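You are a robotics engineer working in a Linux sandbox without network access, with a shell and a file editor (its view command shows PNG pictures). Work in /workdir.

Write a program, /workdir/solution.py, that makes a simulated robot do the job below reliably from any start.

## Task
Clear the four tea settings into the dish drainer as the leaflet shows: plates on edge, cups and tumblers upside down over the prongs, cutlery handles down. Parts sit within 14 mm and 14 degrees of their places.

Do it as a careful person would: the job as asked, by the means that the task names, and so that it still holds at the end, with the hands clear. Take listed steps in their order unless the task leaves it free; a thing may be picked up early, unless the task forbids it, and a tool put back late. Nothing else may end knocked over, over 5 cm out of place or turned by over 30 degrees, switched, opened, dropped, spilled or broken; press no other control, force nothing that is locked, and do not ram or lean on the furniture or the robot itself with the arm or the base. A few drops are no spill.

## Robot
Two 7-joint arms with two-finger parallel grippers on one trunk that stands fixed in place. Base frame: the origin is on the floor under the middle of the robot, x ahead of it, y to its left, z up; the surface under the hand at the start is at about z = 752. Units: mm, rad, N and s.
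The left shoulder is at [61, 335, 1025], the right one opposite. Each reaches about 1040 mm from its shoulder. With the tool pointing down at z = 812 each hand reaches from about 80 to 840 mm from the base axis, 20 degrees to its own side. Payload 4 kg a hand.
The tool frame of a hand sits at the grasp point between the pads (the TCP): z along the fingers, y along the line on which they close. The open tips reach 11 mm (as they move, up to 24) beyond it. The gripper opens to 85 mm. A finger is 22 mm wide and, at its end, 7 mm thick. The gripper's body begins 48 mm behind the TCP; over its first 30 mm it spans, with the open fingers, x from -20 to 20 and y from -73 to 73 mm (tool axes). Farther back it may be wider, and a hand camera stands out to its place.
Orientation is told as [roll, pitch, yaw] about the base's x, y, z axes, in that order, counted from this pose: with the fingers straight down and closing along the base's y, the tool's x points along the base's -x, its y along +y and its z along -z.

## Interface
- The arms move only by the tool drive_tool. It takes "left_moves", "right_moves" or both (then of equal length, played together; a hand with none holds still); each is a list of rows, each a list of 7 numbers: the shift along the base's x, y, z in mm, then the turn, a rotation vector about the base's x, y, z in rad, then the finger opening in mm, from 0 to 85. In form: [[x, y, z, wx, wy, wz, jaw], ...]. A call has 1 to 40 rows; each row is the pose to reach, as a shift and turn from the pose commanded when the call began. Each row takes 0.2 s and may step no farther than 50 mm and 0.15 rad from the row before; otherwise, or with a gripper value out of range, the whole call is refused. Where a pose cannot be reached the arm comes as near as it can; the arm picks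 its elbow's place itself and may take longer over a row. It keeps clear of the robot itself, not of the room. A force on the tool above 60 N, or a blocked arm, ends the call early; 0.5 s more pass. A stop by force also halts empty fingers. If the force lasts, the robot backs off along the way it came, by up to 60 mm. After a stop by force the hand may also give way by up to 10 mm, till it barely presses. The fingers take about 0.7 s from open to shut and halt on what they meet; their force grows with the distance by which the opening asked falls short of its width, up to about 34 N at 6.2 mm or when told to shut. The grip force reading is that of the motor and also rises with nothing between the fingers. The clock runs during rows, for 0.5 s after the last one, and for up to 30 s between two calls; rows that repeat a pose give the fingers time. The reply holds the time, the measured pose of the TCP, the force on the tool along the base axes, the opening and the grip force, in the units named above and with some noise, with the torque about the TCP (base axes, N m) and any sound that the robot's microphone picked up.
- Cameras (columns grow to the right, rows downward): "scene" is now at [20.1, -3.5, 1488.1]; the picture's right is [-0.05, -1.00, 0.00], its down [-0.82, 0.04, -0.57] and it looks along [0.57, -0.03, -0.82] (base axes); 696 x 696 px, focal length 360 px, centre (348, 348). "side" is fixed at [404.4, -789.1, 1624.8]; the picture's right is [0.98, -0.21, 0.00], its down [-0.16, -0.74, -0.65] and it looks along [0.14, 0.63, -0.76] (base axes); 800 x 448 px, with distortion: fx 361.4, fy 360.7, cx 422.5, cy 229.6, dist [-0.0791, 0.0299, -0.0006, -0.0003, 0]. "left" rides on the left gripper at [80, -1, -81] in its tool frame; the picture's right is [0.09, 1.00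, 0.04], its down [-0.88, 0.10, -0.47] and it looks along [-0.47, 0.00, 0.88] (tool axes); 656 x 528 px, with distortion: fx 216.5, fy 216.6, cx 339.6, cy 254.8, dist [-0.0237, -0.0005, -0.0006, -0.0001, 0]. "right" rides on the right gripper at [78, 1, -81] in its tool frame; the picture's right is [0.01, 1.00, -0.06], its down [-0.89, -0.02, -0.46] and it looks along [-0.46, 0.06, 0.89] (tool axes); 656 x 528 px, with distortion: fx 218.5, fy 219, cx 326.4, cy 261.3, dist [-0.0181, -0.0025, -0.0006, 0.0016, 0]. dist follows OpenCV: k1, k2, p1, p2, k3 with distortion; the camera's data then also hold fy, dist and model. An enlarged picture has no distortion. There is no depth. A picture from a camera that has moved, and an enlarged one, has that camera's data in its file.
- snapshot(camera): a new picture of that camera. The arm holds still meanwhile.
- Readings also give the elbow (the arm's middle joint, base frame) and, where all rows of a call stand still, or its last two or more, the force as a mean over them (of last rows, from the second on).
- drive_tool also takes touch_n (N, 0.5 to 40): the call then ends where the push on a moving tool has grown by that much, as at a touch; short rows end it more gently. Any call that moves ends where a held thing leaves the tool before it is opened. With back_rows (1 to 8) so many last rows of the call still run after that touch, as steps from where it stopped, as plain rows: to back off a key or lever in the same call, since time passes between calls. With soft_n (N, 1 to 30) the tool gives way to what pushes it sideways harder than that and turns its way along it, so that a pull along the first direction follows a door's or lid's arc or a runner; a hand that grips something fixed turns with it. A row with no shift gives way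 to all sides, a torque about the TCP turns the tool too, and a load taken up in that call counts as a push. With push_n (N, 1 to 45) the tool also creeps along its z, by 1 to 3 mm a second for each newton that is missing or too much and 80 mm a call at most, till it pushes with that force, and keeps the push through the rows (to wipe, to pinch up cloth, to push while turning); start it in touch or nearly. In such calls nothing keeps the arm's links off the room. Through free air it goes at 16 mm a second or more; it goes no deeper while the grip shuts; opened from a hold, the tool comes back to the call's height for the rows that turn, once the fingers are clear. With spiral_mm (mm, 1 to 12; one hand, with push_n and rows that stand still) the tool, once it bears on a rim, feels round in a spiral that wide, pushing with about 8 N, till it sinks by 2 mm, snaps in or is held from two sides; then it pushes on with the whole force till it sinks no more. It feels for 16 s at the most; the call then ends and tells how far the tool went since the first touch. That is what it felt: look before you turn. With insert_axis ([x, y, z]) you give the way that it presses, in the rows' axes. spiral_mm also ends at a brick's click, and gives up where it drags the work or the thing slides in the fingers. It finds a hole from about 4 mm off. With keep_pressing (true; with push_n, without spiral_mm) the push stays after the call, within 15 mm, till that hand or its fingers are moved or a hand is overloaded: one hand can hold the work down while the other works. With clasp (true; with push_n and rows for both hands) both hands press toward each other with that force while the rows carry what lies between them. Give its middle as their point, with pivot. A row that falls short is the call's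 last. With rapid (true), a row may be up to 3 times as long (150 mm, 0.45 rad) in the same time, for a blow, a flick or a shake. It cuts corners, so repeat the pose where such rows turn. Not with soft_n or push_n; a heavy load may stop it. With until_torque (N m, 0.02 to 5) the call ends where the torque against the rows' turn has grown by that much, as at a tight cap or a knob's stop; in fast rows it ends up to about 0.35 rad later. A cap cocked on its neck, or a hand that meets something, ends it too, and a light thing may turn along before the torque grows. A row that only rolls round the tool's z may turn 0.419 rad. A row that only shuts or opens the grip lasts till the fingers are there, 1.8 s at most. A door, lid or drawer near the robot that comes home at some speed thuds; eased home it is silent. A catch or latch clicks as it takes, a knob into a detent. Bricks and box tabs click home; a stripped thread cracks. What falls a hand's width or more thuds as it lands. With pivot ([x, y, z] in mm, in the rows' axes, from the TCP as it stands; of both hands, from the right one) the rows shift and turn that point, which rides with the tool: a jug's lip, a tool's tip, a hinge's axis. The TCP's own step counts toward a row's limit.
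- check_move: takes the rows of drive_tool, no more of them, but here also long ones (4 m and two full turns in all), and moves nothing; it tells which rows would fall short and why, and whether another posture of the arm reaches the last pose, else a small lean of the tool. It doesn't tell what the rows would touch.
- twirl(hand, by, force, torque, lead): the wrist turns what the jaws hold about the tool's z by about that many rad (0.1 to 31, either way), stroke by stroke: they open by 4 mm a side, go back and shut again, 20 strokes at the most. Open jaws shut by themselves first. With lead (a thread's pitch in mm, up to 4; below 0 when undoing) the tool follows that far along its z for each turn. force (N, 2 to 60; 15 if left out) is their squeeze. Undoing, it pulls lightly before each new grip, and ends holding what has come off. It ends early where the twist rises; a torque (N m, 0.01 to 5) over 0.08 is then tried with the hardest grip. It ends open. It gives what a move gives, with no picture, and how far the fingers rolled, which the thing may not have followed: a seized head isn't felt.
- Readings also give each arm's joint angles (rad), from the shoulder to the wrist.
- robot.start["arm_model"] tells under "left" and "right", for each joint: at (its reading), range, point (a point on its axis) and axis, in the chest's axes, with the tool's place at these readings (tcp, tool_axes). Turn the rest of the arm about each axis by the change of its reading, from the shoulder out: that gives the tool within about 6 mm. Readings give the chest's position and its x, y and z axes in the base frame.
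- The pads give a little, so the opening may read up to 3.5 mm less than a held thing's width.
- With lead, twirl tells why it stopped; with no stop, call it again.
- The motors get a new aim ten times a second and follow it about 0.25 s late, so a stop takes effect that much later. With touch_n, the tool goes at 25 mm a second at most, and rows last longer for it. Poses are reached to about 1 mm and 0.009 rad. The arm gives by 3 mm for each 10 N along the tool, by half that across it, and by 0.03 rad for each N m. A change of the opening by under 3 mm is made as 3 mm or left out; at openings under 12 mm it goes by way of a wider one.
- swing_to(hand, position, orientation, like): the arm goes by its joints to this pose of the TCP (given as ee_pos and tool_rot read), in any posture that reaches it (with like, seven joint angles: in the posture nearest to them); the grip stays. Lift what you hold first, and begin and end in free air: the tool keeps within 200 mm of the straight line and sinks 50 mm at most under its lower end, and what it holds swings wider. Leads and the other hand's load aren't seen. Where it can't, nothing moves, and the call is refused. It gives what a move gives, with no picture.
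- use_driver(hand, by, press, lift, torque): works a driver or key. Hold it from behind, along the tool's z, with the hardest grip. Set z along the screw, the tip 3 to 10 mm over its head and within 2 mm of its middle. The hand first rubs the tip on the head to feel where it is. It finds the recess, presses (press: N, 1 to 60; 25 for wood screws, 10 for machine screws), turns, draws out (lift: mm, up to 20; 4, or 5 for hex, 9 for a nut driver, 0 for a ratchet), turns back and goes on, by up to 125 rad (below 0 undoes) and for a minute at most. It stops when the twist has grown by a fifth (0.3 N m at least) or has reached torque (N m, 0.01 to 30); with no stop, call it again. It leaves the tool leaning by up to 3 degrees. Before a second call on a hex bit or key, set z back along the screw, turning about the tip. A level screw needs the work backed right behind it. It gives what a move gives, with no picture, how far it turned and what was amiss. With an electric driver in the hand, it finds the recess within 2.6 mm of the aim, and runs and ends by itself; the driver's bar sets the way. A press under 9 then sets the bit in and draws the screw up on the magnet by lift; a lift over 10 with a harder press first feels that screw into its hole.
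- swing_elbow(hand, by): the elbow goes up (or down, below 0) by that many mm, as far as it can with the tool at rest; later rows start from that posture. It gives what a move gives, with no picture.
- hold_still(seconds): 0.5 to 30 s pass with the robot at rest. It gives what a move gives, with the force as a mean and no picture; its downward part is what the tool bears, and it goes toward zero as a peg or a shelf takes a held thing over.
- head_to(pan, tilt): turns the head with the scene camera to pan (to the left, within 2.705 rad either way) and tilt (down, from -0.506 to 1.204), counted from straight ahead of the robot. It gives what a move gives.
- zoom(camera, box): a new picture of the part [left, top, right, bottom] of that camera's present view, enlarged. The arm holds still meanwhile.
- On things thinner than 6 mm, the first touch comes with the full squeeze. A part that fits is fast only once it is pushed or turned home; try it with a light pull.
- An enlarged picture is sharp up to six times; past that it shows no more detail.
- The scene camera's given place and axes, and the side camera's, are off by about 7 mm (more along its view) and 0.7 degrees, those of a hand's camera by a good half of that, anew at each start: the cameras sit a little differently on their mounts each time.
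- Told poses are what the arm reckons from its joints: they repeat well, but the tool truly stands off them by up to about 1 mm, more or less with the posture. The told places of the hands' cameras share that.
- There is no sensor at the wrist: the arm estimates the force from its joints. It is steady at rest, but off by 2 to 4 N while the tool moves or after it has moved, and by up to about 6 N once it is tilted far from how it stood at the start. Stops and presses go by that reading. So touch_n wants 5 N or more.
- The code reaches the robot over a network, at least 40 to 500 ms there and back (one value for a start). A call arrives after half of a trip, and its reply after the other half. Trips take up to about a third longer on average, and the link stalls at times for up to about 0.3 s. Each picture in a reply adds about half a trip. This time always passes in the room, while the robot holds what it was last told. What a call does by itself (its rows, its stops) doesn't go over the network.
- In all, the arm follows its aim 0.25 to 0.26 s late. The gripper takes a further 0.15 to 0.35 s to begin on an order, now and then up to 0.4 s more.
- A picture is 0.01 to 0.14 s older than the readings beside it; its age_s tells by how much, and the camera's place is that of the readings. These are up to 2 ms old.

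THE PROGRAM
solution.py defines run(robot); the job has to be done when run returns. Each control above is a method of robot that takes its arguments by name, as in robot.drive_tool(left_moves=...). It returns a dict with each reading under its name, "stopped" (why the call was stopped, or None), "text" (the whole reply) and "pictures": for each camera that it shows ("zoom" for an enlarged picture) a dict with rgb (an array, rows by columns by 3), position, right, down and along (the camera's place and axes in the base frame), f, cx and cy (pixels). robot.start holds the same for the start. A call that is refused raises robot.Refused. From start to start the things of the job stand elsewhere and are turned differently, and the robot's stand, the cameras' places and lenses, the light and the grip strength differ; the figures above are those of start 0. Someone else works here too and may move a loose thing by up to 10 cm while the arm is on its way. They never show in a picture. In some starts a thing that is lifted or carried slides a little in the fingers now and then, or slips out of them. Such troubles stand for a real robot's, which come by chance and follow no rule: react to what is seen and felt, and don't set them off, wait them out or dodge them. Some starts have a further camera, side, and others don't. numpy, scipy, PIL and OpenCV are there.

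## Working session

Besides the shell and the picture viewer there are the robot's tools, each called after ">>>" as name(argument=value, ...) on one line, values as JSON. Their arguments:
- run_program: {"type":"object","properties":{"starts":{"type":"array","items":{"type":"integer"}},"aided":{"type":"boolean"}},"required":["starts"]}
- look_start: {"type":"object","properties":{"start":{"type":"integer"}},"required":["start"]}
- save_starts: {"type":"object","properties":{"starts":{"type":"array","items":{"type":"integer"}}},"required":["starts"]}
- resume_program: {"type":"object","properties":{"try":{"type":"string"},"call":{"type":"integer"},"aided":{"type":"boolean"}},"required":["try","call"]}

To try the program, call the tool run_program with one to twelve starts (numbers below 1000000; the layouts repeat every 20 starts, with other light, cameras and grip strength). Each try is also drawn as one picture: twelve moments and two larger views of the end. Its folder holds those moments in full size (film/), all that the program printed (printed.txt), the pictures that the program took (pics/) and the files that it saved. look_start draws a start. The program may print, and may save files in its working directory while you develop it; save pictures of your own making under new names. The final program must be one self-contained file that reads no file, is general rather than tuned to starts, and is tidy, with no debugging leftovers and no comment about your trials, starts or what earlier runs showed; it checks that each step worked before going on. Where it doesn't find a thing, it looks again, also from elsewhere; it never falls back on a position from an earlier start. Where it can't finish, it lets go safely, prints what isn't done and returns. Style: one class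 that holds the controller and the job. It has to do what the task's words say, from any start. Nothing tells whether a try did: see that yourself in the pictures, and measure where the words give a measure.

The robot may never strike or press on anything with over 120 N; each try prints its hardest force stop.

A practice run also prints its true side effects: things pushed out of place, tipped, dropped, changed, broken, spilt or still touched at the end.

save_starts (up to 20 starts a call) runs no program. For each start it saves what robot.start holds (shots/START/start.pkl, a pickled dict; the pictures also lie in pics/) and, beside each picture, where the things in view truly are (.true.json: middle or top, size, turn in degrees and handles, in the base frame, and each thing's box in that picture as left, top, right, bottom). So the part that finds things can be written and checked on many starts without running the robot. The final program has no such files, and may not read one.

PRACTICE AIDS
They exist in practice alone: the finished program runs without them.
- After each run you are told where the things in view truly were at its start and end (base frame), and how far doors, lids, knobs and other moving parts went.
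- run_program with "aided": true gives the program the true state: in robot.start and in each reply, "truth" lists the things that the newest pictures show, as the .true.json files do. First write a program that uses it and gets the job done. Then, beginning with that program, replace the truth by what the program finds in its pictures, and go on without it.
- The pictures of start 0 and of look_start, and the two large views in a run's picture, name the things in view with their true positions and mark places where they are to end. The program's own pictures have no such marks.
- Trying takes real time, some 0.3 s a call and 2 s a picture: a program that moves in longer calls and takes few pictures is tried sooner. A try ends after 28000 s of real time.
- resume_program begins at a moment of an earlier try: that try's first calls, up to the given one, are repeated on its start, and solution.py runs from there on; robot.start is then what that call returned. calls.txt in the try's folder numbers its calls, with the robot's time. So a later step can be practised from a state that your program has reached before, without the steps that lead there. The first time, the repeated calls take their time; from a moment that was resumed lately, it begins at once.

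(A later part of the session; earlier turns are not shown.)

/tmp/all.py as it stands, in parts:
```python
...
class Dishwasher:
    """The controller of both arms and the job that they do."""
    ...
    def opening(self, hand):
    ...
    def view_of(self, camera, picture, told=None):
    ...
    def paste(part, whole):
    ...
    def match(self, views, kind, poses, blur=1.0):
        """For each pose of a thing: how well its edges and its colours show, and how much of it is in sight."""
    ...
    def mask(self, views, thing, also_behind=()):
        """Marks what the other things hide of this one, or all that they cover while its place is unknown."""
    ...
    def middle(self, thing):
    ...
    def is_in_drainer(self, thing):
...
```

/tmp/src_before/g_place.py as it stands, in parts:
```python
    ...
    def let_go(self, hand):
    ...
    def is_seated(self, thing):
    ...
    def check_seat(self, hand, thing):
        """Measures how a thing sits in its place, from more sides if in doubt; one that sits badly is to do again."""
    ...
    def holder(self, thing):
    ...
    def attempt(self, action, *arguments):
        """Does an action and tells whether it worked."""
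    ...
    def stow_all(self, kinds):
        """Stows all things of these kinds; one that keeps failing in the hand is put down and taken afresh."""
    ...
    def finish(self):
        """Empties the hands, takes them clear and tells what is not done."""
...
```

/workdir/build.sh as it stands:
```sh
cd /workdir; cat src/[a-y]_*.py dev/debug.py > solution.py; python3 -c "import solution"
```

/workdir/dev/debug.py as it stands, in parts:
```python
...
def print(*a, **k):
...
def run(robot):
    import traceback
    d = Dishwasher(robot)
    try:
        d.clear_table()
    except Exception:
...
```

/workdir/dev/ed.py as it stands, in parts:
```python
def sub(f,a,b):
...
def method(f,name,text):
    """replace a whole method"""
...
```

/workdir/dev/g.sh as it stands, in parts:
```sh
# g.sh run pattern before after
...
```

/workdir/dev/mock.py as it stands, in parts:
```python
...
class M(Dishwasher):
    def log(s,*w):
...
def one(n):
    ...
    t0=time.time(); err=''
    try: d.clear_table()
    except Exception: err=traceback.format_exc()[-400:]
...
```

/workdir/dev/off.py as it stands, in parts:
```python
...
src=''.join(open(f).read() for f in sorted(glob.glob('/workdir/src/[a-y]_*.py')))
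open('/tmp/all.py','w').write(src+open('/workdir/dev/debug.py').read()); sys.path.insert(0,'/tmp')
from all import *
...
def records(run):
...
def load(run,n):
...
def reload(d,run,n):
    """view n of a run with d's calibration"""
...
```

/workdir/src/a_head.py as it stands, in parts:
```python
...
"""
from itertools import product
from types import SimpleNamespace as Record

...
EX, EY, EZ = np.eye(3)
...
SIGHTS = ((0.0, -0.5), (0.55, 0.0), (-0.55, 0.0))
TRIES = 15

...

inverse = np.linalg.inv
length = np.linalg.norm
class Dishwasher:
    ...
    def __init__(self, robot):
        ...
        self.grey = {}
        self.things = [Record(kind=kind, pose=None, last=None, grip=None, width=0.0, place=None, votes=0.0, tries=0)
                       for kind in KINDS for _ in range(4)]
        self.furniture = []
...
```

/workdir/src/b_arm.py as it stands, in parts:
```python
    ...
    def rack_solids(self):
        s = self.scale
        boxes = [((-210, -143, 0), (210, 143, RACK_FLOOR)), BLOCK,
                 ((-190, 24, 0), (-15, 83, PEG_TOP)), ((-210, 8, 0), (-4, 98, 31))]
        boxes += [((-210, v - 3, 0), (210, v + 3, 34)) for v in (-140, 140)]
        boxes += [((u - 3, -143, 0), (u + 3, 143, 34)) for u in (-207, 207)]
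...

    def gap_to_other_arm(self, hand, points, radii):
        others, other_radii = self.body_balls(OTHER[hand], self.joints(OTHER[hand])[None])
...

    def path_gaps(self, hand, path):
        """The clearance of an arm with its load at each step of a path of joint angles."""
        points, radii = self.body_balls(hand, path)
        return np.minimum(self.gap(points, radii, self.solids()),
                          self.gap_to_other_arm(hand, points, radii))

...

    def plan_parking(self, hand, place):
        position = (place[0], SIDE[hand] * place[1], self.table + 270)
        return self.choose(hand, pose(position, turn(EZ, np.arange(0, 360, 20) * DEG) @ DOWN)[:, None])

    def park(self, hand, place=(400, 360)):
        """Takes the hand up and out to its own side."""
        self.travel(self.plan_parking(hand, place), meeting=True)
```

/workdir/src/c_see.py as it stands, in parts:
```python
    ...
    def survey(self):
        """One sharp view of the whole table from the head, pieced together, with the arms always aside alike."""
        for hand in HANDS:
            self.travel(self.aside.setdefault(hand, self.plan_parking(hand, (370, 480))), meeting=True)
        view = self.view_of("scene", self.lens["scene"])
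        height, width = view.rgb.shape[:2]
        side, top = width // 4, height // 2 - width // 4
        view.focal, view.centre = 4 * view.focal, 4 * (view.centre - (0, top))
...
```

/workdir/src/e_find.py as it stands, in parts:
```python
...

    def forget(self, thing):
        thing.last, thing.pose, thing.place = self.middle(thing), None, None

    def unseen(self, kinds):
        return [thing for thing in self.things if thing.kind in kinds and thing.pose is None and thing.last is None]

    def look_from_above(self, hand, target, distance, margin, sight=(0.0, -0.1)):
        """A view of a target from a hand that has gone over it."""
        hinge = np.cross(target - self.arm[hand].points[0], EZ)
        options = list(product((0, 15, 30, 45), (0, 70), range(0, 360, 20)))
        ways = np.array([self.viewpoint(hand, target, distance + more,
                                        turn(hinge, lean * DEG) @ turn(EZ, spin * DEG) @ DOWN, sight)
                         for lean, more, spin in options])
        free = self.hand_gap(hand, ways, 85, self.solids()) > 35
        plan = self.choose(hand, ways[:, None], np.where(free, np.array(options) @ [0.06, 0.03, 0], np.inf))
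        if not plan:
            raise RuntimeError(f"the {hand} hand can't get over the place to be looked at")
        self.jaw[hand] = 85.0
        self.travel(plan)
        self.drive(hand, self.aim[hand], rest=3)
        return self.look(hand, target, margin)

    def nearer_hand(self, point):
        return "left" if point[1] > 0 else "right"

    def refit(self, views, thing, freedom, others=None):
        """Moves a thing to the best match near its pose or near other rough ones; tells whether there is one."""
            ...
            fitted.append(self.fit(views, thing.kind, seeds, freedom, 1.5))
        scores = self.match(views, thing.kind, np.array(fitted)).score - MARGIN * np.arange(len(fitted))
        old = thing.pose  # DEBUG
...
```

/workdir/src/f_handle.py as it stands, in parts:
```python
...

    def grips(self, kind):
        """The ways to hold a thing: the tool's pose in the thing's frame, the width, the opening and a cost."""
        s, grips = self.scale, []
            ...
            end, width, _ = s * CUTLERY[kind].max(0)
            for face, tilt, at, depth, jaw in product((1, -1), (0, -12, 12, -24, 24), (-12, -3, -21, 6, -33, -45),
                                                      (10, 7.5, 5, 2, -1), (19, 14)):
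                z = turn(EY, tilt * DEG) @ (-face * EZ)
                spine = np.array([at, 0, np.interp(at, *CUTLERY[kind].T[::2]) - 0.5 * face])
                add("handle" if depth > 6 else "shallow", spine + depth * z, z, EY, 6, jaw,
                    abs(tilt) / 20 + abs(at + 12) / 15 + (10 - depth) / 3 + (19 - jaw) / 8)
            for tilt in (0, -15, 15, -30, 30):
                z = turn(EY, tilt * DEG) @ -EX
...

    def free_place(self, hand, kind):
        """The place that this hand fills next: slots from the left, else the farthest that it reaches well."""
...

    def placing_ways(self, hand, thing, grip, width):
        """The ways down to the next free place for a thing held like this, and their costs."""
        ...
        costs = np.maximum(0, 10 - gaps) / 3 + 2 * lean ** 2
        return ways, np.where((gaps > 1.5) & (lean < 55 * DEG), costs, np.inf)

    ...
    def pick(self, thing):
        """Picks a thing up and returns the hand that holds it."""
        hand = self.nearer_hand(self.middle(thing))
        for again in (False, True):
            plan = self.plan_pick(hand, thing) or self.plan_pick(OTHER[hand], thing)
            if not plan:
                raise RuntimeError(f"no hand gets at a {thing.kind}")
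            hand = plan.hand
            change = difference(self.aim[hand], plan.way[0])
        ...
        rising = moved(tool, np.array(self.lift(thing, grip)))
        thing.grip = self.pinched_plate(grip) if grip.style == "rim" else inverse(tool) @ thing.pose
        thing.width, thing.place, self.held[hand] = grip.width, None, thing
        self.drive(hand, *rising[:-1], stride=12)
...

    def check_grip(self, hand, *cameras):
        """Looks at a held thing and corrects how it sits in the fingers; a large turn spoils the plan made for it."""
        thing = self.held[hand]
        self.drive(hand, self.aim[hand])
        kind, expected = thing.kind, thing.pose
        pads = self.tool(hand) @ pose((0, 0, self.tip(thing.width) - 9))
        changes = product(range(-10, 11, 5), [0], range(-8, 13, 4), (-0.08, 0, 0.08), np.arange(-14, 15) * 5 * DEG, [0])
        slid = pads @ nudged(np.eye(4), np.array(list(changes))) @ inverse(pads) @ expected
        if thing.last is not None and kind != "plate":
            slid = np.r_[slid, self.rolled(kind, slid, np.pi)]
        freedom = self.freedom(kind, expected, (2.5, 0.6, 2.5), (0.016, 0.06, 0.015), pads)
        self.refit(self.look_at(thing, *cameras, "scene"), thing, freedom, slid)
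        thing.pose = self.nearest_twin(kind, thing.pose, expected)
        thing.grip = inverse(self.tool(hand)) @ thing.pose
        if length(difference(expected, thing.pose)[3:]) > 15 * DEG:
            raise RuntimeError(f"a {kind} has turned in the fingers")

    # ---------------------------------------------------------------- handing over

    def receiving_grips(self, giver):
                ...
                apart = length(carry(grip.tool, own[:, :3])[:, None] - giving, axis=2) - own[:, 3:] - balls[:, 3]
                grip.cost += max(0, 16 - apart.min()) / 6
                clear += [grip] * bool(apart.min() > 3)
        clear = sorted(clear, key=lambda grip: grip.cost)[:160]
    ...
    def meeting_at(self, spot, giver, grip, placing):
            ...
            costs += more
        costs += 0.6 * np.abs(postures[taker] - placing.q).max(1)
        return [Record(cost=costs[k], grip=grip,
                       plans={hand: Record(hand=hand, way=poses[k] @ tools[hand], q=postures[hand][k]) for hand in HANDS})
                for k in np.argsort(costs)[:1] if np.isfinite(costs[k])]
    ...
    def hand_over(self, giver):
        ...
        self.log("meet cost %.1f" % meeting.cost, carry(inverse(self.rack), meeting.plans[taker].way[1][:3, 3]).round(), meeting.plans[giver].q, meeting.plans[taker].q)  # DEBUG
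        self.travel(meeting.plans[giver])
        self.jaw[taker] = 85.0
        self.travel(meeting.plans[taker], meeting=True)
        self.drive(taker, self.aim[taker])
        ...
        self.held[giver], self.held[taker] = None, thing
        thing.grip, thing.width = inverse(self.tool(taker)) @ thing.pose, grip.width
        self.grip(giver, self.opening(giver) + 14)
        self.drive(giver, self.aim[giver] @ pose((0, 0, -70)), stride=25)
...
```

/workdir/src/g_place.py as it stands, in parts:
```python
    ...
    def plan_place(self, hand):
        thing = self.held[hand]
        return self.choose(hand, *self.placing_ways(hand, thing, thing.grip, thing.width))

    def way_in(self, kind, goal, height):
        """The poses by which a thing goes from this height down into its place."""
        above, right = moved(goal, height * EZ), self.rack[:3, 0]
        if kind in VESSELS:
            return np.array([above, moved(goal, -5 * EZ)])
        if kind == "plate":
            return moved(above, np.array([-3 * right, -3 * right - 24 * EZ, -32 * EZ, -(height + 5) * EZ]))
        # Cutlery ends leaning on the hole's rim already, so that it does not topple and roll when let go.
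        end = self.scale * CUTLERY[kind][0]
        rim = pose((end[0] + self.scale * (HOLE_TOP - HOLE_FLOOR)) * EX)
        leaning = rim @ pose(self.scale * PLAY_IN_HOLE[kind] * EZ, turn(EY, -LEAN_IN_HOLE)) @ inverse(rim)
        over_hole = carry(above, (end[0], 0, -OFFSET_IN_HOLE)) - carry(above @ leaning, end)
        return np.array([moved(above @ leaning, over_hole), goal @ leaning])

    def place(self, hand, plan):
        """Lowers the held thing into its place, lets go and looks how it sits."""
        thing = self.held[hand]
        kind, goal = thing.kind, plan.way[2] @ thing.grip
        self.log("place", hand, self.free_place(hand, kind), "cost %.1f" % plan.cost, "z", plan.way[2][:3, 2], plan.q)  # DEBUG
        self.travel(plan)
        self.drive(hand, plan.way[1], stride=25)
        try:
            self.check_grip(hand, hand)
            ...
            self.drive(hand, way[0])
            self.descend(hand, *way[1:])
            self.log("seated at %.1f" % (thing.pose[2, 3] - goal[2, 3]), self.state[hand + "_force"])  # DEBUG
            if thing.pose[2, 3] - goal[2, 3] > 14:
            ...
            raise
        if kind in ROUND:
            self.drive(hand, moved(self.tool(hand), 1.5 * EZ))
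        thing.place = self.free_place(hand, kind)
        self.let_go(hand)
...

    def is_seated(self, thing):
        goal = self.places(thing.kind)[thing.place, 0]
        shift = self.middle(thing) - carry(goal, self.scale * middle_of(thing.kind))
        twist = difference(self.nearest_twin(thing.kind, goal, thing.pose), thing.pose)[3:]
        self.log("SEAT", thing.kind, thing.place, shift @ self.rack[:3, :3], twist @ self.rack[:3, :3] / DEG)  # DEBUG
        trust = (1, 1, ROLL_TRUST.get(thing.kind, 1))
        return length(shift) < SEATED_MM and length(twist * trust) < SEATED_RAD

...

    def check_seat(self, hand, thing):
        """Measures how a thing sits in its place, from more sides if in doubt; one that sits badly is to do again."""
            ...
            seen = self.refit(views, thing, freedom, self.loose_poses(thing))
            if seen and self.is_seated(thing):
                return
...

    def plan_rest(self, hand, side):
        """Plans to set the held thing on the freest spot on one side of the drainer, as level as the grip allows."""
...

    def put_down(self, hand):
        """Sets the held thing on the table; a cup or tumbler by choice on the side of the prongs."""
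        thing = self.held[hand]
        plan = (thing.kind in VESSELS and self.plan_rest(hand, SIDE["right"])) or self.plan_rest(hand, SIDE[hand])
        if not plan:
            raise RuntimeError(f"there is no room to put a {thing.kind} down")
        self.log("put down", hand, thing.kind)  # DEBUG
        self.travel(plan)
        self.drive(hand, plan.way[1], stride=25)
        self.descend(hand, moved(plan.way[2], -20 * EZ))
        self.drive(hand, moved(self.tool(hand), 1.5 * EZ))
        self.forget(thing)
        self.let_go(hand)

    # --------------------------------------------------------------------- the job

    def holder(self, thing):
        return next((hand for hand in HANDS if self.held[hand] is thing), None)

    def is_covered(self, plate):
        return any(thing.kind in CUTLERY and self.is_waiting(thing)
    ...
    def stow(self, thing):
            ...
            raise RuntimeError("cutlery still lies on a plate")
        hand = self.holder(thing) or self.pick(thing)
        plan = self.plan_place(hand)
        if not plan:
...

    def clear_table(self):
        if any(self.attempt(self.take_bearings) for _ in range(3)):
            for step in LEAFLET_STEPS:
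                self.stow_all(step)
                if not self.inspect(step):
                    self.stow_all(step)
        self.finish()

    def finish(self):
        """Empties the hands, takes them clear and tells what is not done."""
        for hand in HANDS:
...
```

View /workdir/dev/m.png

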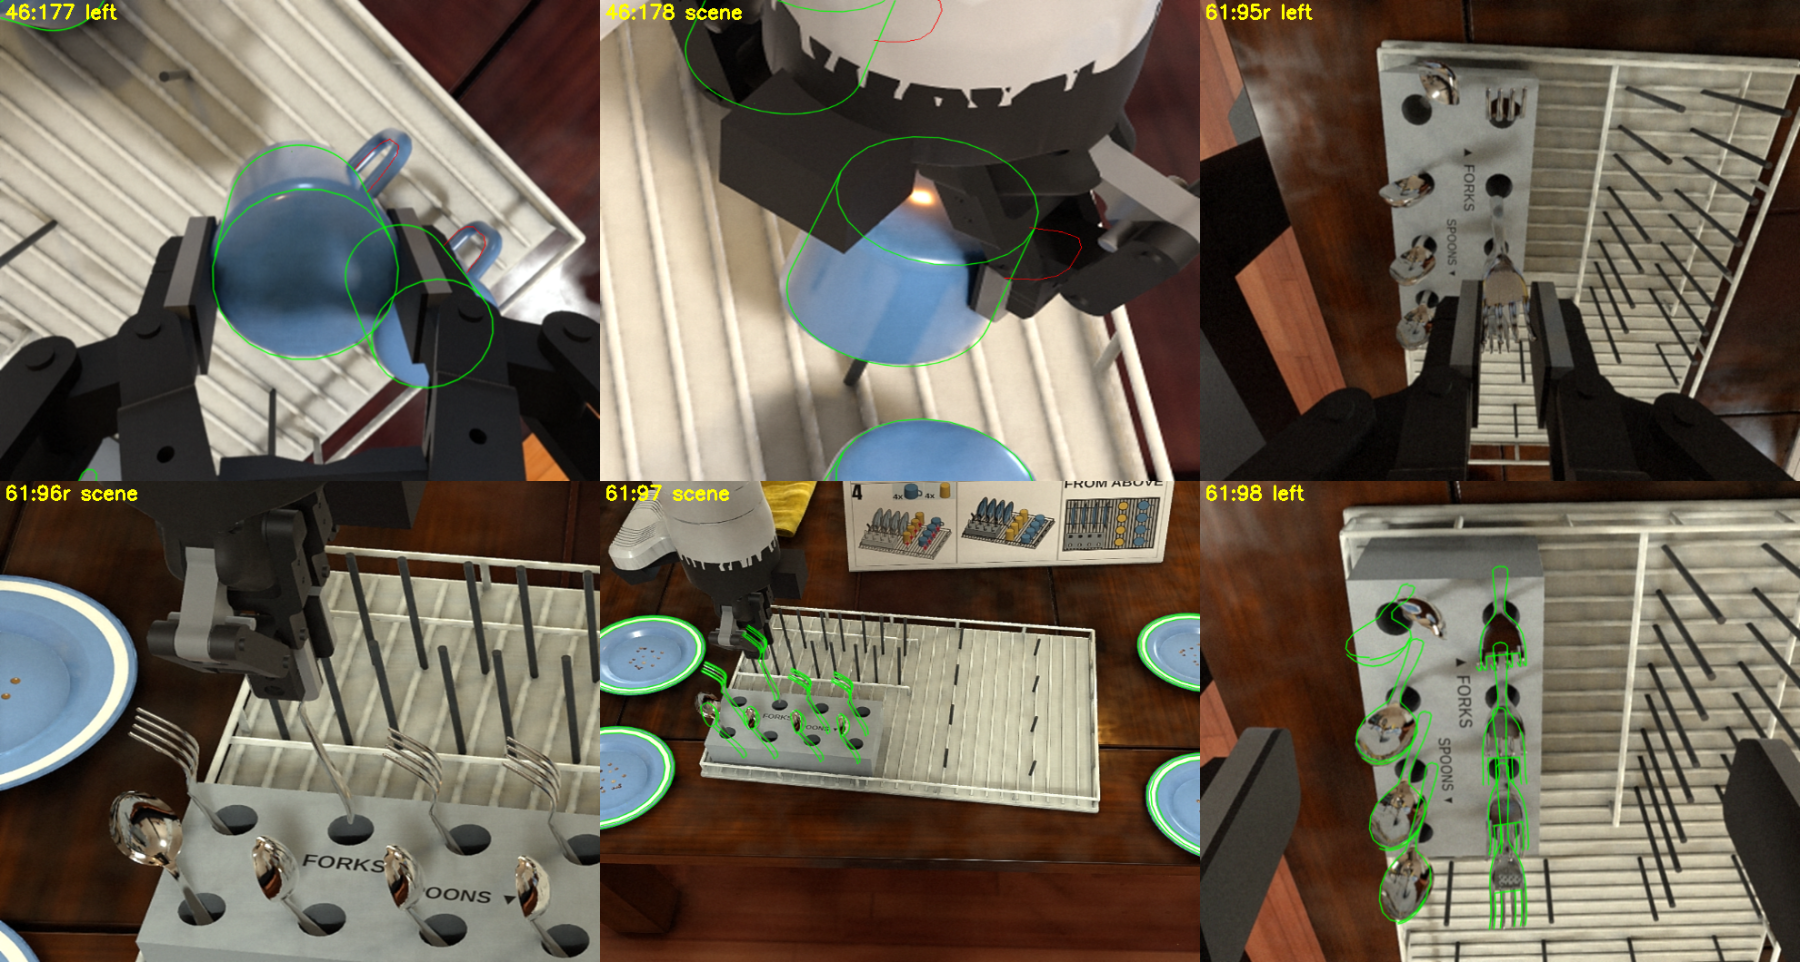

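```bash
cd /workdir/dev; export OMP_NUM_THREADS=1 OPENBLAS_NUM_THREADS=1; cat > /tmp/e.py <<'E'
from ed import *
sub('a_head.py','from itertools import product\n','from functools import cache\nfrom itertools import islice, product\n')
sub('a_head.py','''        self.things = [Record(kind=kind, pose=None, last=None, grip=None, width=0.0, place=None, votes=0.0, tries=0)
                       for kind in KINDS for _ in range(4)]''','''        self.things = [Record(kind=kind, pose=None, last=None, place=None, grip=None, width=0.0, picker=None,
                              votes=0.0, tries=0) for kind in KINDS for _ in range(4)]''')
sub('a_head.py','TRIES = 15','PARKING = ((400, 360), (370, 480), (270, 600), (130, 680))\nTRIES = 15')
method('b_arm.py','gap_to_other_arm','''
    def gap_between_arms(self, hand, q, other_q=None):
        """The distance between the arms with their loads; the robot wants its thick links farther apart."""
        other_q = self.joints(OTHER[hand])[None] if other_q is None else other_q
        (points, radii), (others, other_radii) = (
            (points[:, radii > 8], (radii + 22 * (radii > 45))[radii > 8])
            for points, radii in (self.body_balls(hand, q), self.body_balls(OTHER[hand], other_q)))
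        apart = length(points[:, :, None] - others[:, None], axis=-1)
        return (apart - radii[:, None] - other_radii).min((1, 2))
''')
method('b_arm.py','path_gaps','''
    def path_gaps(self, hand, path):
        """The clearance of an arm with its load at each step of a path of joint angles."""
        return np.minimum(self.gap(*self.body_balls(hand, path), self.solids()), self.gap_between_arms(hand, path))
''')
method('b_arm.py','travel','''
    def make_room(self, plan):
        """Takes the other arm as far aside as a plan needs."""
        hand = plan.hand
        passing = next(self.paths(hand, plan.q))
        gaps, aside = self.gap_between_arms(hand, passing), None
        for place in PARKING:
            if gaps[-1] < 80 or gaps.min() < min(45, gaps[0] - 5):
                aside = self.plan_parking(OTHER[hand], place)
                gaps = self.gap_between_arms(hand, passing, aside.q[None])
        if aside:
            self.travel(aside, alone=True)

    def travel(self, plan, alone=False):
        """Takes the arm through free air to the beginning of a planned way; the other arm makes room."""
        hand, blocked = plan.hand, 0
        if not alone:
            self.make_room(plan)
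        for wanted in (30, 30, 15, 8):
            paths = islice(self.paths(hand, plan.q), 2 * blocked, None)
            path = next((path for path in paths if self.is_clear(hand, path, wanted)), None)
            if path is not None:
                marks = self.driven_way(plan, path, wanted)
                if self.drive(hand, *marks) if marks else self.swing_along(hand, path, wanted):
                    return
                blocked += 1
        raise RuntimeError(f"the {hand} arm finds no free way")
''')
method('b_arm.py','plan_parking','''
    def plan_parking(self, hand, place):
        position = (place[0], SIDE[hand] * place[1], self.table + 270)
        ways = pose(position, turn(EZ, np.arange(0, 360, 20) * DEG) @ DOWN)[:, None]
        return required(self.choose(hand, ways), f"the {hand} arm can't get out of the way")
''')
method('b_arm.py','park','''
    def park(self, hand):
        """Takes the hand up and out to its own side."""
        self.travel(self.plan_parking(hand, PARKING[0]))

    def inner_first(self):
        return sorted(HANDS, key=lambda hand: SIDE[hand] * self.aim[hand][1, 3])
''')
sub('a_head.py','''inverse = np''','''def required(result, trouble):
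    if not result:
        raise RuntimeError(trouble)
    return result


inverse = np''')
sub('c_see.py','''        for hand in HANDS:
            self.travel(self.aside.setdefault(hand, self.plan_parking(hand, (370, 480))), meeting=True)''','''        for hand in self.inner_first():
            self.travel(self.aside.setdefault(hand, self.plan_parking(hand, PARKING[1])))''')
sub('f_handle.py','''        self.travel(meeting.plans[giver])
        self.jaw[taker] = 85.0
        self.travel(meeting.plans[taker], meeting=True)''','''        self.empty(taker)
        self.travel(meeting.plans[giver])
        self.travel(meeting.plans[taker], alone=True)''')
sub('f_handle.py','''        costs += 0.6 * np.abs(postures[taker] - placing.q).max(1)
''','''        costs += 0.6 * np.abs(postures[taker] - placing.q).max(1)
        costs += np.where(self.gap_between_arms(giver, postures[giver], postures[taker], 45) < 60, np.inf, 0)
''')
sub('b_arm.py','def gap_between_arms(self, hand, q, other_q=None):','def gap_between_arms(self, hand, q, other_q=None, thinnest=8):')
sub('b_arm.py','(points[:, radii > 8], (radii + 22 * (radii > 45))[radii > 8])','(points[:, radii > thinnest], (radii + 22 * (radii > 45))[radii > thinnest])')
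sub('f_handle.py','''        thing.grip, thing.width = inverse(self.tool(taker)) @ thing.pose, grip.width
''','''        thing.grip, thing.width, thing.last = inverse(self.tool(taker)) @ thing.pose, grip.width, None
''')
method('e_find.py','forget','''
    def forget(self, thing):
        thing.last, thing.pose, thing.place, thing.picker = self.middle(thing), None, None, None
''')
method('e_find.py','look_from_above','''
    def look_from_above(self, hand, target, distance, margin, sight=(0.0, -0.1)):
        """A view of a target from a hand that has gone over it, by choice without hiding it from the head."""
        self.empty(hand)
        hinge = np.cross(target - self.arm[hand].points[0], EZ)
        options = list(product((0, 15, 30, 45), (0, 70), range(0, 360, 20)))
        ways = np.array([self.viewpoint(hand, target, distance + more,
                                        turn(hinge, lean * DEG) @ turn(EZ, spin * DEG) @ DOWN, sight)
                         for lean, more, spin in options])
        beam = self.ring(pose(target, axes(self.lens["scene"]["position"] - target, EY)), 0, 20, 0, 600)
        costs = np.array(options) @ [0.06, 0.03, 0] + (self.hand_gap(hand, ways, 85, [beam]) < 0)
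        free = self.hand_gap(hand, ways, 85, self.solids()) > 35
        self.travel(required(self.choose(hand, ways[:, None], np.where(free, costs, np.inf)),
                             f"the {hand} hand can't get over the place to be looked at"))
        self.drive(hand, self.aim[hand], rest=3)
        return self.look(hand, target, margin)
''')
# grips
sub('f_handle.py','    def grips(self, kind):','    @cache\n    def grips(self, kind):')
sub('f_handle.py','''            for face, tilt, at, depth, jaw in product((1, -1), (0, -12, 12, -24, 24), (-12, -3, -21, 6, -33, -45),
                                                      (10, 7.5, 5, 2, -1), (19, 14)):
                z = turn(EY, tilt * DEG) @ (-face * EZ)
                spine = np.array([at, 0, np.interp(at, *CUTLERY[kind].T[::2]) - 0.5 * face])
                add("handle" if depth > 6 else "shallow", spine + depth * z, z, EY, 6, jaw,
                    abs(tilt) / 20 + abs(at + 12) / 15 + (10 - depth) / 3 + (19 - jaw) / 8)
''','''            for roll, tilt, at, depth, jaw in product(range(0, 360, 90), (0, -12, 12, -24, 24),
                                                      (-12, -3, -21, 6, -33, -45), (10, 7.5, 5, 2, -1), (19, 14)):
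                _, y, z = (turn(EX, roll * DEG) @ turn(EY, tilt * DEG) @ DOWN).T
                tips = (at, 0, np.interp(at, *CUTLERY[kind].T[::2])) + (depth + 0.5) * z
                add("handle" if depth > 6 else "shallow", tips, z, y, 4 if roll % 180 else 6, jaw,
                    abs(tilt) / 20 + abs(at + 12) / 15 + (10 - depth) / 3 + (19 - jaw) / 8)
            for roll in range(-60, 61, 20) if kind == "spoon" else ():
                add("bowl", (end - 30, 0, 0), -EX, turn(EX, roll * DEG) @ EZ, 8, 22 + abs(roll) / 6, 3 + abs(roll) / 60)
''')
sub('f_handle.py','''        hand = self.nearer_hand(self.middle(thing))
        for again in (False, True):
            plan = self.plan_pick(hand, thing) or self.plan_pick(OTHER[hand], thing)
            if not plan:
                raise RuntimeError(f"no hand gets at a {thing.kind}")
''','''        hand = thing.picker or self.nearer_hand(self.middle(thing))
        for again in (False, True):
            plan = required(self.plan_pick(hand, thing) or self.plan_pick(OTHER[hand], thing),
                            f"no hand gets at a {thing.kind}")
''')
sub('f_handle.py','''                self.jaw[hand] = 85.0
''','''                self.empty(hand)
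''')
sub('f_handle.py','''        thing.grip = self.pinched_plate(grip) if grip.style == "rim" else inverse(tool) @ thing.pose
''','''        thing.grip = self.pinched(grip) if grip.style in ("rim", "bowl") else inverse(tool) @ thing.pose
''')
method('f_handle.py','pinched_plate','''
    def pinched(self, grip):
        """The pose in the tool frame into which the pads turn a plate by its rim or a spoon by its bowl."""
        if grip.style == "bowl":
            return inverse(pose(grip.tool[:3, 3], axes(-EX, grip.tool[1, 0] * EY)))
        z = self.brim_axes(grip.out, BRIM_SLOPE)[1]
        return inverse(pose(self.pinch_point(grip.out, -10 * (grip.tilt > 80 * DEG)), axes(z, grip.tool[:3, 0])))
''')
sub('f_handle.py','''                grip.cost += max(0, 16 - apart.min()) / 6
                clear += [grip] * bool(apart.min() > 3)''','''                if apart.min() > 3:
                    clear.append(Record(**dict(vars(grip), cost=grip.cost + max(0, 16 - apart.min()) / 6)))''')
method('f_handle.py','free_place','''
    def free_places(self, kind):
        return sorted({0, 1, 2, 3} - {thing.place for thing in self.things if thing.kind == kind})

    def free_place(self, hand, kind):
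        """The place to fill next: holes from the hand's own side, slots from the left, prongs from the far end."""
        return self.free_places(kind)[-1 if hand == "right" and kind in CUTLERY else 0]
''')
sub('f_handle.py','def placing_ways(self, hand, thing, grip, width):','def placing_ways(self, hand, thing, grip, width, least=2.0):')
sub('f_handle.py','(gaps > 1.5) & (lean < 55 * DEG)','(gaps > least) & (lean < 55 * DEG)')
sub('g_place.py','thing.grip, thing.width))','thing.grip, thing.width, least=-1.0))')
method('f_handle.py','check_grip','''
    def check_grip(self, hand, *cameras):
        """Looks at a held thing and corrects how it sits in the fingers; a large turn spoils the plan made for it."""
        thing = self.held[hand]
        self.drive(hand, self.aim[hand])
        kind, expected = thing.kind, thing.pose
        pads = self.tool(hand) @ pose((0, 0, self.tip(thing.width) - 9))
        changes = product(range(-10, 11, 5), [0], range(-8, 13, 4), (-0.08, 0, 0.08), np.arange(-14, 15) * 5 * DEG, [0])
        slid = pads @ nudged(np.eye(4), np.array(list(changes))) @ inverse(pads) @ expected
        turns, trust = (0.016, 0.06, 0.015), MARGIN
        if thing.last is not None and kind != "plate":
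            slid = self.rolled(kind, slid[:, None], np.arange(0, 360, 30 if kind in CUTLERY else 180) * DEG)
            turns, trust = (0.06, 0.06, 0.06), 0.04
        self.refit(self.look_at(thing, *cameras, "scene"), thing,
                   self.freedom(kind, expected, (2.5, 0.6, 2.5), turns, pads), slid, trust)
        thing.pose = self.nearest_twin(kind, thing.pose, expected)
        thing.grip = inverse(self.tool(hand)) @ thing.pose
        required(length(difference(expected, thing.pose)[3:]) < 15 * DEG, f"a {kind} has turned in the fingers")
''')
sub('e_find.py','def refit(self, views, thing, freedom, others=None):','def refit(self, views, thing, freedom, others=None, trust=0.06):')
sub('e_find.py','- MARGIN * np.arange','- trust * np.arange')
sub('b_arm.py','''        boxes = [((-210, -143, 0), (210, 143, RACK_FLOOR)), BLOCK,
                 ((-190, 24, 0), (-15, 83, PEG_TOP)), ((-210, 8, 0), (-4, 98, 31))]
''','''        boxes = [((-210, -143, 0), (210, 143, RACK_FLOOR)), BLOCK]
        boxes += [((-190, v - 2.5, 0), (-15, v + 2.5, PEG_TOP)) for v in (26.6, 80)]
        boxes += [((-210, v - 2.5, 0), (-4, v + 2.5, 31)) for v in (10.6, 95.6)]
''')
# placing
method('g_place.py','way_in','''
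    def way_in(self, kind, goal, height):
        """The poses by which a thing goes from this height down into its place."""
        above, right = moved(goal, height * EZ), self.rack[:3, 0]
        if kind in VESSELS:
            return np.array([above, goal])
        if kind == "plate":
            return moved(above, np.array([-3 * right, -3 * right - 24 * EZ, -32 * EZ, (2 - height) * EZ]))
        # Cutlery ends leaning on the hole's rim already, so that it does not topple and roll when let go.
        end = self.scale * CUTLERY[kind][0]
        rim = pose((end[0] + self.scale * (HOLE_TOP - HOLE_FLOOR)) * EX)
        leaning = rim @ pose(self.scale * PLAY_IN_HOLE[kind] * EZ, turn(EY, -LEAN_IN_HOLE)) @ inverse(rim)
        over_hole = carry(above, (end[0], 0, -OFFSET_IN_HOLE)) - carry(above @ leaning, end)
        return np.array([moved(above @ leaning, over_hole), goal @ leaning])

    def set_down(self, hand, *way, doubt=6.0):
        """Lowers the held thing through poses, creeps on till it rests, and takes the push off it."""
        if self.descend(hand, *way[:-1], moved(way[-1], doubt * EZ)):
            self.drive(hand, moved(way[-1], -(doubt + 2) * EZ), stride=1, touch_n=6)
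        self.log("touched", self.tool(hand)[2, 3] - way[-1][2, 3], self.state[hand + "_force"])  # DEBUG
        self.drive(hand, moved(self.tool(hand), 0.5 * EZ))
''')
sub('g_place.py','''            self.descend(hand, *way[1:])
''','''            self.set_down(hand, *way[1:])
''')
sub('g_place.py','''        if kind in ROUND:
            self.drive(hand, moved(self.tool(hand), 1.5 * EZ))
        thing.place =''','''        thing.place =''')
sub('g_place.py','    def is_seated(self, thing):\n        goal = self.places(thing.kind)[thing.place, 0]','    def is_seated(self, thing, place, lenience=1.0):\n        goal = self.places(thing.kind)[place, 0]')
sub('g_place.py','self.log("SEAT", thing.kind, thing.place,','length(shift) < 40 and self.log("SEAT", thing.kind, place,')
sub('g_place.py','length(shift) < SEATED_MM and length(twist * trust) < SEATED_RAD','max(length(shift) / SEATED_MM, length(twist * trust) / SEATED_RAD) < lenience')
sub('g_place.py','def check_seat(self, hand, thing):','def check_seat(self, hand, thing, lenience=1.0):')
sub('g_place.py','self.is_seated(thing):','self.is_seated(thing, thing.place, lenience):')
method('g_place.py','plan_rest','''
    def plan_rest(self, hand, picker):
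        """Plans to set the held thing on a free spot of the table near the picker, as level as the grip allows."""
        thing, solids = self.held[hand], self.solids()
        spots = carry(self.rack, list(product(range(-440, 441, 20), range(-100, 161, 20), [0])))
        room = self.gap(spots[:, None] + 15 * EZ, 0, solids[1:])
        fitness = (np.minimum(room, 75 if thing.kind in VESSELS else 95) / 5
                   - length(spots - self.arm[picker].points[0], axis=1) / 200)
        chosen = []
        for k in np.argsort(-fitness):
            if room[k] > 30 and len(chosen) < 8 and all(length(spots[k] - spots[j]) > 70 for j in chosen):
                chosen.append(k)
        hinge, balls = thing.grip[1, :3], self.load_balls(thing)
        ways, costs = [], []
        for flip, tilt, spin in product((0, 180)[:1 + (thing.kind != "plate")], range(-90, 91, 10), range(0, 360, 30)):
            rotation = turn(EZ, spin * DEG) @ turn(EX, flip * DEG) @ turn(hinge, tilt * DEG)
            tool = pose(rotation=rotation) @ inverse(thing.grip)
            points = carry(tool, balls[:, :3])
            tools = moved(tool, spots[chosen] - np.r_[points.mean(0)[:2], (points[:, 2] - balls[:, 3]).min()])
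            ways += list(moved(tools[:, None], np.outer((90, 8, -9), EZ)))
            costs += list(abs(tilt) / (1 if thing.kind in VESSELS else 4) + flip / 90 - fitness[chosen])
        free = self.hand_gap(hand, np.array(ways)[:, 1], thing.width + 9, solids) > 12
        return self.choose(hand, ways, np.where(free, costs, np.inf))
''')
method('g_place.py','put_down','''
    def put_down(self, hand):
        """Sets the held thing on the table, to be taken afresh so that the other hand comes to place it."""
        thing = self.held[hand]
        picker = hand if thing.kind in CUTLERY else OTHER[hand]
        plan = required(self.plan_rest(hand, picker), f"there is no room to put a {thing.kind} down")
        self.log("put down", hand, thing.kind, carry(inverse(self.rack), plan.way[2][:3, 3]), (plan.way[2] @ thing.grip)[2, :3])  # DEBUG
        self.travel(plan)
        self.drive(hand, plan.way[1], stride=25)
        self.set_down(hand, plan.way[2], doubt=12)
        self.forget(thing)
        thing.picker = picker
        self.let_go(hand)

    def empty(self, hand):
        """Makes sure that the hand holds nothing, and lets its next move open it."""
        if self.held[hand]:
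            self.put_down(hand)
        self.jaw[hand] = 85.0
''')
sub('g_place.py','''        hand = self.holder(thing) or self.pick(thing)
''','''        for place in self.free_places(thing.kind):
            if not self.holder(thing) and self.is_seated(thing, place, 0.8):
                thing.place = place
                return
        hand = self.holder(thing) or self.pick(thing)
''')
method('g_place.py','inspect','''
    def inspect(self, kinds, lenience):
        """Looks again at the stowed things of these kinds; those that have left their places are to do again."""
        hand = "right" if kinds[-1] in VESSELS else "left"
        stowed = [thing for thing in self.things if thing.kind in kinds and thing.place is not None]
        self.log("===== inspect")  # DEBUG
        self.attempt(self.park, OTHER[hand])
        for thing in sorted(stowed, key=lambda thing: (thing.kind, thing.place)):
            self.attempt(self.check_seat, hand, thing, lenience)
''')
method('g_place.py','clear_table','''
    def clear_table(self):
        """Takes the leaflet's steps in turn, and at last looks whether the cutlery has been shaken."""
        if any(self.attempt(self.take_bearings) for _ in range(3)):
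            for kinds, lenience in zip(LEAFLET_STEPS + LEAFLET_STEPS[:1], (1.0, 1.0, 1.0, 1.3)):
                self.stow_all(kinds)
                self.inspect(kinds, lenience)
                self.stow_all(kinds)
        self.finish()
''')
sub('g_place.py','''        for hand in HANDS:
            for _ in range(3):
                if self.held[hand]:
                    self.attempt(self.put_down, hand)
''','''        for hand in self.inner_first():
            any(self.attempt(self.empty, hand) for _ in range(3))
''')
E
PYTHONPATH=. python3 /tmp/e.py; cd ..; sh build.sh; python3 --version; cd dev; time python3 -W ignore mock.py 4 8
```

```text
Python 3.13.15
4 [544.   9.] placed 20/20 clock 991 swing 43 calls 482 cpu 54  
5 [542.  35.] placed 20/20 clock 1010 swing 54 calls 486 cpu 55  
6 [515. -94.] placed 20/20 clock 1012 swing 55 calls 485 cpu 57  
7 [657. -59.] placed 20/20 clock 1045 swing 93 calls 486 cpu 57  
real	1m51.805s
user	3m40.899s
sys	0m0.282s
```

```bash
cd /workdir
sh build.sh; wc -l solution.py; ls /tmp/bash_jobs.*/ | wc -l; pgrep -fa python | head; head -3 runs/020_start43/calls.txt; ls runs/020_start43; ls runs/020_start43/pics | head -5; grep -n "resume\|views.pkl" dev/*.py | grep -v "^dev/off\|^dev/debug" | head
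```

```text
1860 solution.py
1
1 2.3 s drive_tool
2 3.6 s drive_tool
3 4.8 s head_to
calls.txt
film
film.png
log.txt
pics
printed.txt
solution.py
views.pkl
000_left.json
000_left.png
000_right.json
000_right.png
000_scene.json
dev/jumps.py:3:  for p in sorted(glob.glob(f'/workdir/runs/{a}/views.pkl')):
```

```bash
cd /workdir/dev; export OMP_NUM_THREADS=1; cat > mkresume.py <<'E'
# python3 mkresume.py 020s43:247[:all] ... -> dev/res/<clock>.pkl ; prints try and call. The time is that of the log line to go on from.
from off import *
import re,os
os.makedirs('res',exist_ok=True)
for a in sys.argv[1:]:
    run,t,*more=a.split(':'); run=run.replace('s','_start'); t=float(t)
    C=[(int(re.match(r'\d+',l)[0]),float(l.split()[1]),l.split()[-1]) for l in open(f'/workdir/runs/{run}/calls.txt')]
    k=max(i for i,c in enumerate(C) if c[1]<t+.55); nz=sum(c[2]=='zoom' for c in C[:k+1])
    d,_=load(run,nz+1); R,F=records(run)
    scene=[r['n'] for r in R[:24] if r['camera']=='scene' and not any(r['held'].values())]
    whole=sorted(glob.glob(f'/workdir/runs/{run}/pics/*_scene.json'))[1]; import json; J=json.load(open(whole))
    d.lens['scene']=dict(R[0]['picture'],f=J['f'],cx=J['cx'],cy=J['cy'],rgb=np.zeros((696,696,3),np.uint8))
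    keep=d.state; d.state=R[scene[-1]-1]['state']; v=d.view_of('scene',d.lens['scene']); d.state=keep
    v.focal,v.centre=4*v.focal,4*(v.centre-(0,174)); v.rgb=np.zeros((1392,2784,3),np.float32)
    for n in scene: d.paste(reload(d,run,n),v)
    first=next(r for r in R if any(r['held'].values()))['n']-3; things=d.things; d.things=R[first-1]['things']; d.mask([v],Record(kind='drainer',pose=None)); d.things=things
    for th in d.things:
        th.picker=None; th.tries=min(th.tries,1)
        if not more and th.place is None and th.pose is not None and not d.is_in_drainer(th) and th.last is None and not d.holder(th): th.tries=99
    d.first_survey=Record(rgb=v.rgb.astype(np.uint8),clear=v.clear>5e3)
    S={k:x for k,x in vars(d).items() if k not in('robot','log','state','aim','jaw','seen')}
    pickle.dump(S,open('res/%.0f.pkl'%C[k][1],'wb')); print(run,C[k],[(th.kind,th.pose is None) for th in d.things if th.place is None and th.tries<99][:4])
E
python3 - <<'E'
s=open('debug.py').read()
s=s.replace('''    d = Dishwasher(robot)
    try:
        d.clear_table()''','''    if robot.start["clock"] > 1:
        import pickle, glob
        d = Dishwasher.__new__(Dishwasher)
        vars(d).update(pickle.load(open(min(glob.glob("/workdir/dev/res/*.pkl"), key=lambda p: abs(float(p.split("/")[-1][:-4]) - robot.start["clock"])), "rb")))
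        d.robot, d.state = robot, dict(robot.start)
        d.aim = {h: d.tool(h) for h in HANDS}; d.jaw = {h: 0.0 if d.held[h] else min(85.0, max(0.0, d.opening(h))) for h in HANDS}
        d.first_survey.rgb = d.first_survey.rgb.astype(np.float32); d.first_survey.clear = d.first_survey.clear * np.float32(1e4)
        d.take_bearings = lambda: None
        if any(t.tries == 99 for t in d.things): d.inspect = lambda *a: None; d.limit = d.state["clock"] + 450
    else:
        d = Dishwasher(robot)
    try:
        d.clear_table()''').replace('> 3300:','> getattr(self, "limit", 3300):')
open('debug.py','w').write(s)
E
cat ../runs/020_start43/pics/000_scene.json | head -c 400; echo; python3 -W ignore mkresume.py 020s43:247 020s48:630 019s22:285 019s26:206 019s41:262 019s24:425; cd ..; sh build.sh; sh dev/g.sh 020s61 'TROUBLE' 0 0 | head -3
```

```text
{"position": [31.5, -1.6, 1503.8], "right": [-0.0191, -0.9998, 0.0], "down": [-0.7011, 0.0134, -0.713], "along": [0.7128, -0.0136, -0.7012], "f": 321.4, "cx": 348.0, "cy": 348.0, "age_s": 0.082}
020_start43 (150, 247.3, 'hold_still') [('spoon', True)]
020_start48 (327, 629.5, 'hold_still') [('fork', True)]
019_start22 (178, 284.6, 'drive_tool') [('spoon', True)]
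019_start26 (134, 205.5, 'drive_tool') [('spoon', True)]
019_start41 (142, 262.5, 'drive_tool') [('spoon', True)]
019_start24 (257, 424.8, 'drive_tool') [('fork', True)]
 572 TROUBLE a fork does not sit in its place
--
 600 TROUBLE a fork did not go down into its place
```

>>> resume_program(try="020_start43", call=150, aided=true)

```text
start 43: the program ran to its end; ended at 721 s after 221 calls; force stops 0; side effects: none; picture: runs/021_start43/film.png
truly, at the start (base frame, mm): dish drainer middle [602.0, -10.0, 798.0], turned -94.0 degrees; blue cake plate middle [582.0, 302.0, 761.0], turned -68.0 degrees; cake fork middle [575.0, 320.0, 772.0], turned 22.0 degrees; coffee spoon middle [589.0, 283.0, 770.0], turned 19.0 degrees; blue cup middle [443.0, -519.0, 777.0], turned -169.0 degrees; yellow tumbler middle [747.0, 426.0, 789.0], turned 82.0 degrees; blue cake plate middle [775.0, 285.0, 761.0], turned -132.0 degrees; cake fork middle [788.0, 299.0, 772.0], turned -42.0 degrees; coffee spoon middle [761.0, 267.0, 771.0], turned 138.0 degrees; blue cup middle [610.0, 443.0, 777.0], turned 42.0 degrees; yellow tumbler middle [828.0, 460.0, 789.0], turned 36.0 degrees; blue cake plate middle [504.0, -328.0, 761.0], turned -84.0 degrees; cake fork middle [502.0, -309.0, 771.0], turned -5.0 degrees; coffee spoon middle [506.0, -348.0, 770.0], turned 6.0 degrees; blue cup middle [654.0, -498.0, 777.0], turned 123.0 degrees; yellow tumbler middle [519.0, 476.0, 789.0], turned -132.0 degrees
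truly, at the end (base frame, mm): dish drainer middle [731.0, -381.0, 828.0], turned -84.0 degrees; blue cake plate middle [582.0, 302.0, 761.0], turned -68.0 degrees; cake fork middle [575.0, 320.0, 772.0], turned 22.0 degrees; coffee spoon middle [626.0, -337.0, 842.0], turned 69.0 degrees; blue cup middle [443.0, -519.0, 777.0], turned -169.0 degrees; yellow tumbler middle [747.0, 426.0, 789.0], turned 82.0 degrees; blue cake plate middle [775.0, 285.0, 761.0], turned -132.0 degrees; cake fork middle [788.0, 299.0, 772.0], turned -42.0 degrees; coffee spoon middle [625.0, -298.0, 836.0], turned 46.0 degrees; blue cup middle [610.0, 443.0, 777.0], turned 42.0 degrees; yellow tumbler middle [828.0, 460.0, 789.0], turned 36.0 degrees; blue cake plate middle [510.0, -324.0, 761.0], turned -69.0 degrees; cake fork middle [444.0, -332.0, 772.0], turned 10.0 degrees; coffee spoon middle [891.0, -481.0, 758.0], turned 102.0 degrees; blue cup middle [712.0, -560.0, 779.0], turned -39.0 degrees; yellow tumbler middle [519.0, 476.0, 789.0], turned -132.0 degrees
(kinds)
    ~~~~~~~~~~~~~^^^^^^^
  File "solution.py", line 1783, in stow_all
    worked = self.attempt(self.search if thing.pose is None else self.stow, thing)
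  File "solution.py", line 1763, in attempt
    self.log("TROUBLE", trouble); self.trouble(trouble)  # DEBUG
                                  ~~~~~~~~~~~~^^^^^^^^^
  File "solution.py", line 1846, in trouble
    if self.state["clock"] > getattr(self, "limit", 3300): raise ValueError("practice time is up")
                                                           ^^^^^^^^^^^^^^^^^^^^^^^^^^^^^^^^^^^^^^^
ValueError: practice time is up
```

```bash
cd /workdir; sh dev/g.sh 021s43 '.' 0 0 170 | head -32
```

```text
 247 ===== spoon 1
 254 SEARCH spoon 8 [53 56.9 55 54.2 54.4 55.7 51.8 53 ]
 297 examined 11 [732.9 -161.8 768.2] [32.7 42.2 30.4 44.3 26.2 36.3 26.9 38.2]
 313 examined 14 [736.3 -118.5 768.2] [27.7 41.5 25.9 42.6 30.5 44 30 45.5]
 327 examined 17 [740.1 -70.7 768.2] [28.7 37.8 26.7 43.2]
 327 v17 found spoon 0.46 [727 -126 779] y80 t91
 327 ===== spoon 1
 333 v18 refit spoon 0.53 [725 -123 779] y77 t91 d [-1.5 2.8 0 0 0 -2.2]
 333 pick right handle cost 1.0 z [0 0 -1] jaw 19 [0.3 1.1 -0.1 0.6 0.1 1.4 -2.1]
 337 v19 refit spoon 0.42 [724 -122 779] y77 t91 d [-1 1 0 0 0 -0.6]
 341 gripped 5.9 want 4.0 [2.2, -3.7, -2.2]
 343 meet cost 2.5 [296 25 181] [-0.7 1 -0.5 1.2 -0.4 1.4 -1.1] [0.4 1 -0.5 0.9 -0.4 0.8 -0.3]
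 346 short: right stopped in row 7 (right hand): the held thing left the tool; the commanded pose is now the measured one [-33.1 -62.5 2.9 0.2 -0.1 0 ] [-0.4 1 -0.3 1 -0.
 349 TROUBLE a spoon slipped out of the right hand
 349 ===== spoon 2
 354 SEARCH spoon 27 [56.2 57.1 53.2 54.6 54.1 50.9 54.5 56.5]
 397 v30 refit fork 0.25 [671 -338 773] y20 t2 d [0 0 0 0 0 0]
 397 examined 30 [713.7 -210.2 768.2] [27.7 38 27.5 40.3 26.5 37 26.5 44.8]
 410 v33 refit spoon 0.25 [683 -375 771] y16 t2 d [0 0 0 0 0 0]
 410 v33 refit plate 0.35 [677 -356 761] y0 t0 d [0 0 0 0 0 0]
 410 examined 33 [692.2 -284.4 768.2] [32.5 36 23.8 44.8]
 425 examined 36 [725.3 -170.7 768.2] [31.1 36.8 26.5 37.1 28.3 38.5 23.1 43.7]
 425 v36 found spoon 0.45 [670 -277 792] y64 t96
 425 ===== spoon 2
 434 v37 refit fork 0.35 [498 -310 773] y-6 t2 d [0 0 0 0 0 0]
 434 v37 refit spoon 0.55 [673 -271 792] y65 t96 d [3.1 6.2 0 0 0 0.9]
 434 TROUBLE a fork is no longer where it was
 434 ===== spoon 3
 436 v38 refit spoon 0.56 [675 -266 792] y65 t96 d [1.7 5.3 0 0 0 0 ]
 436 pick right handle cost 0.3 z [0 -0.3 -1 ] jaw 19 [0 1 -0.5 1 0.7 1.4 0.6]
 440 v39 refit spoon 0.56 [675 -264 792] y63 t96 d [0.3 2.1 0 0 0 -1.8]
 444 gripped 5.6 want 4.0 [-0.8, -0.8, 0.2]
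```

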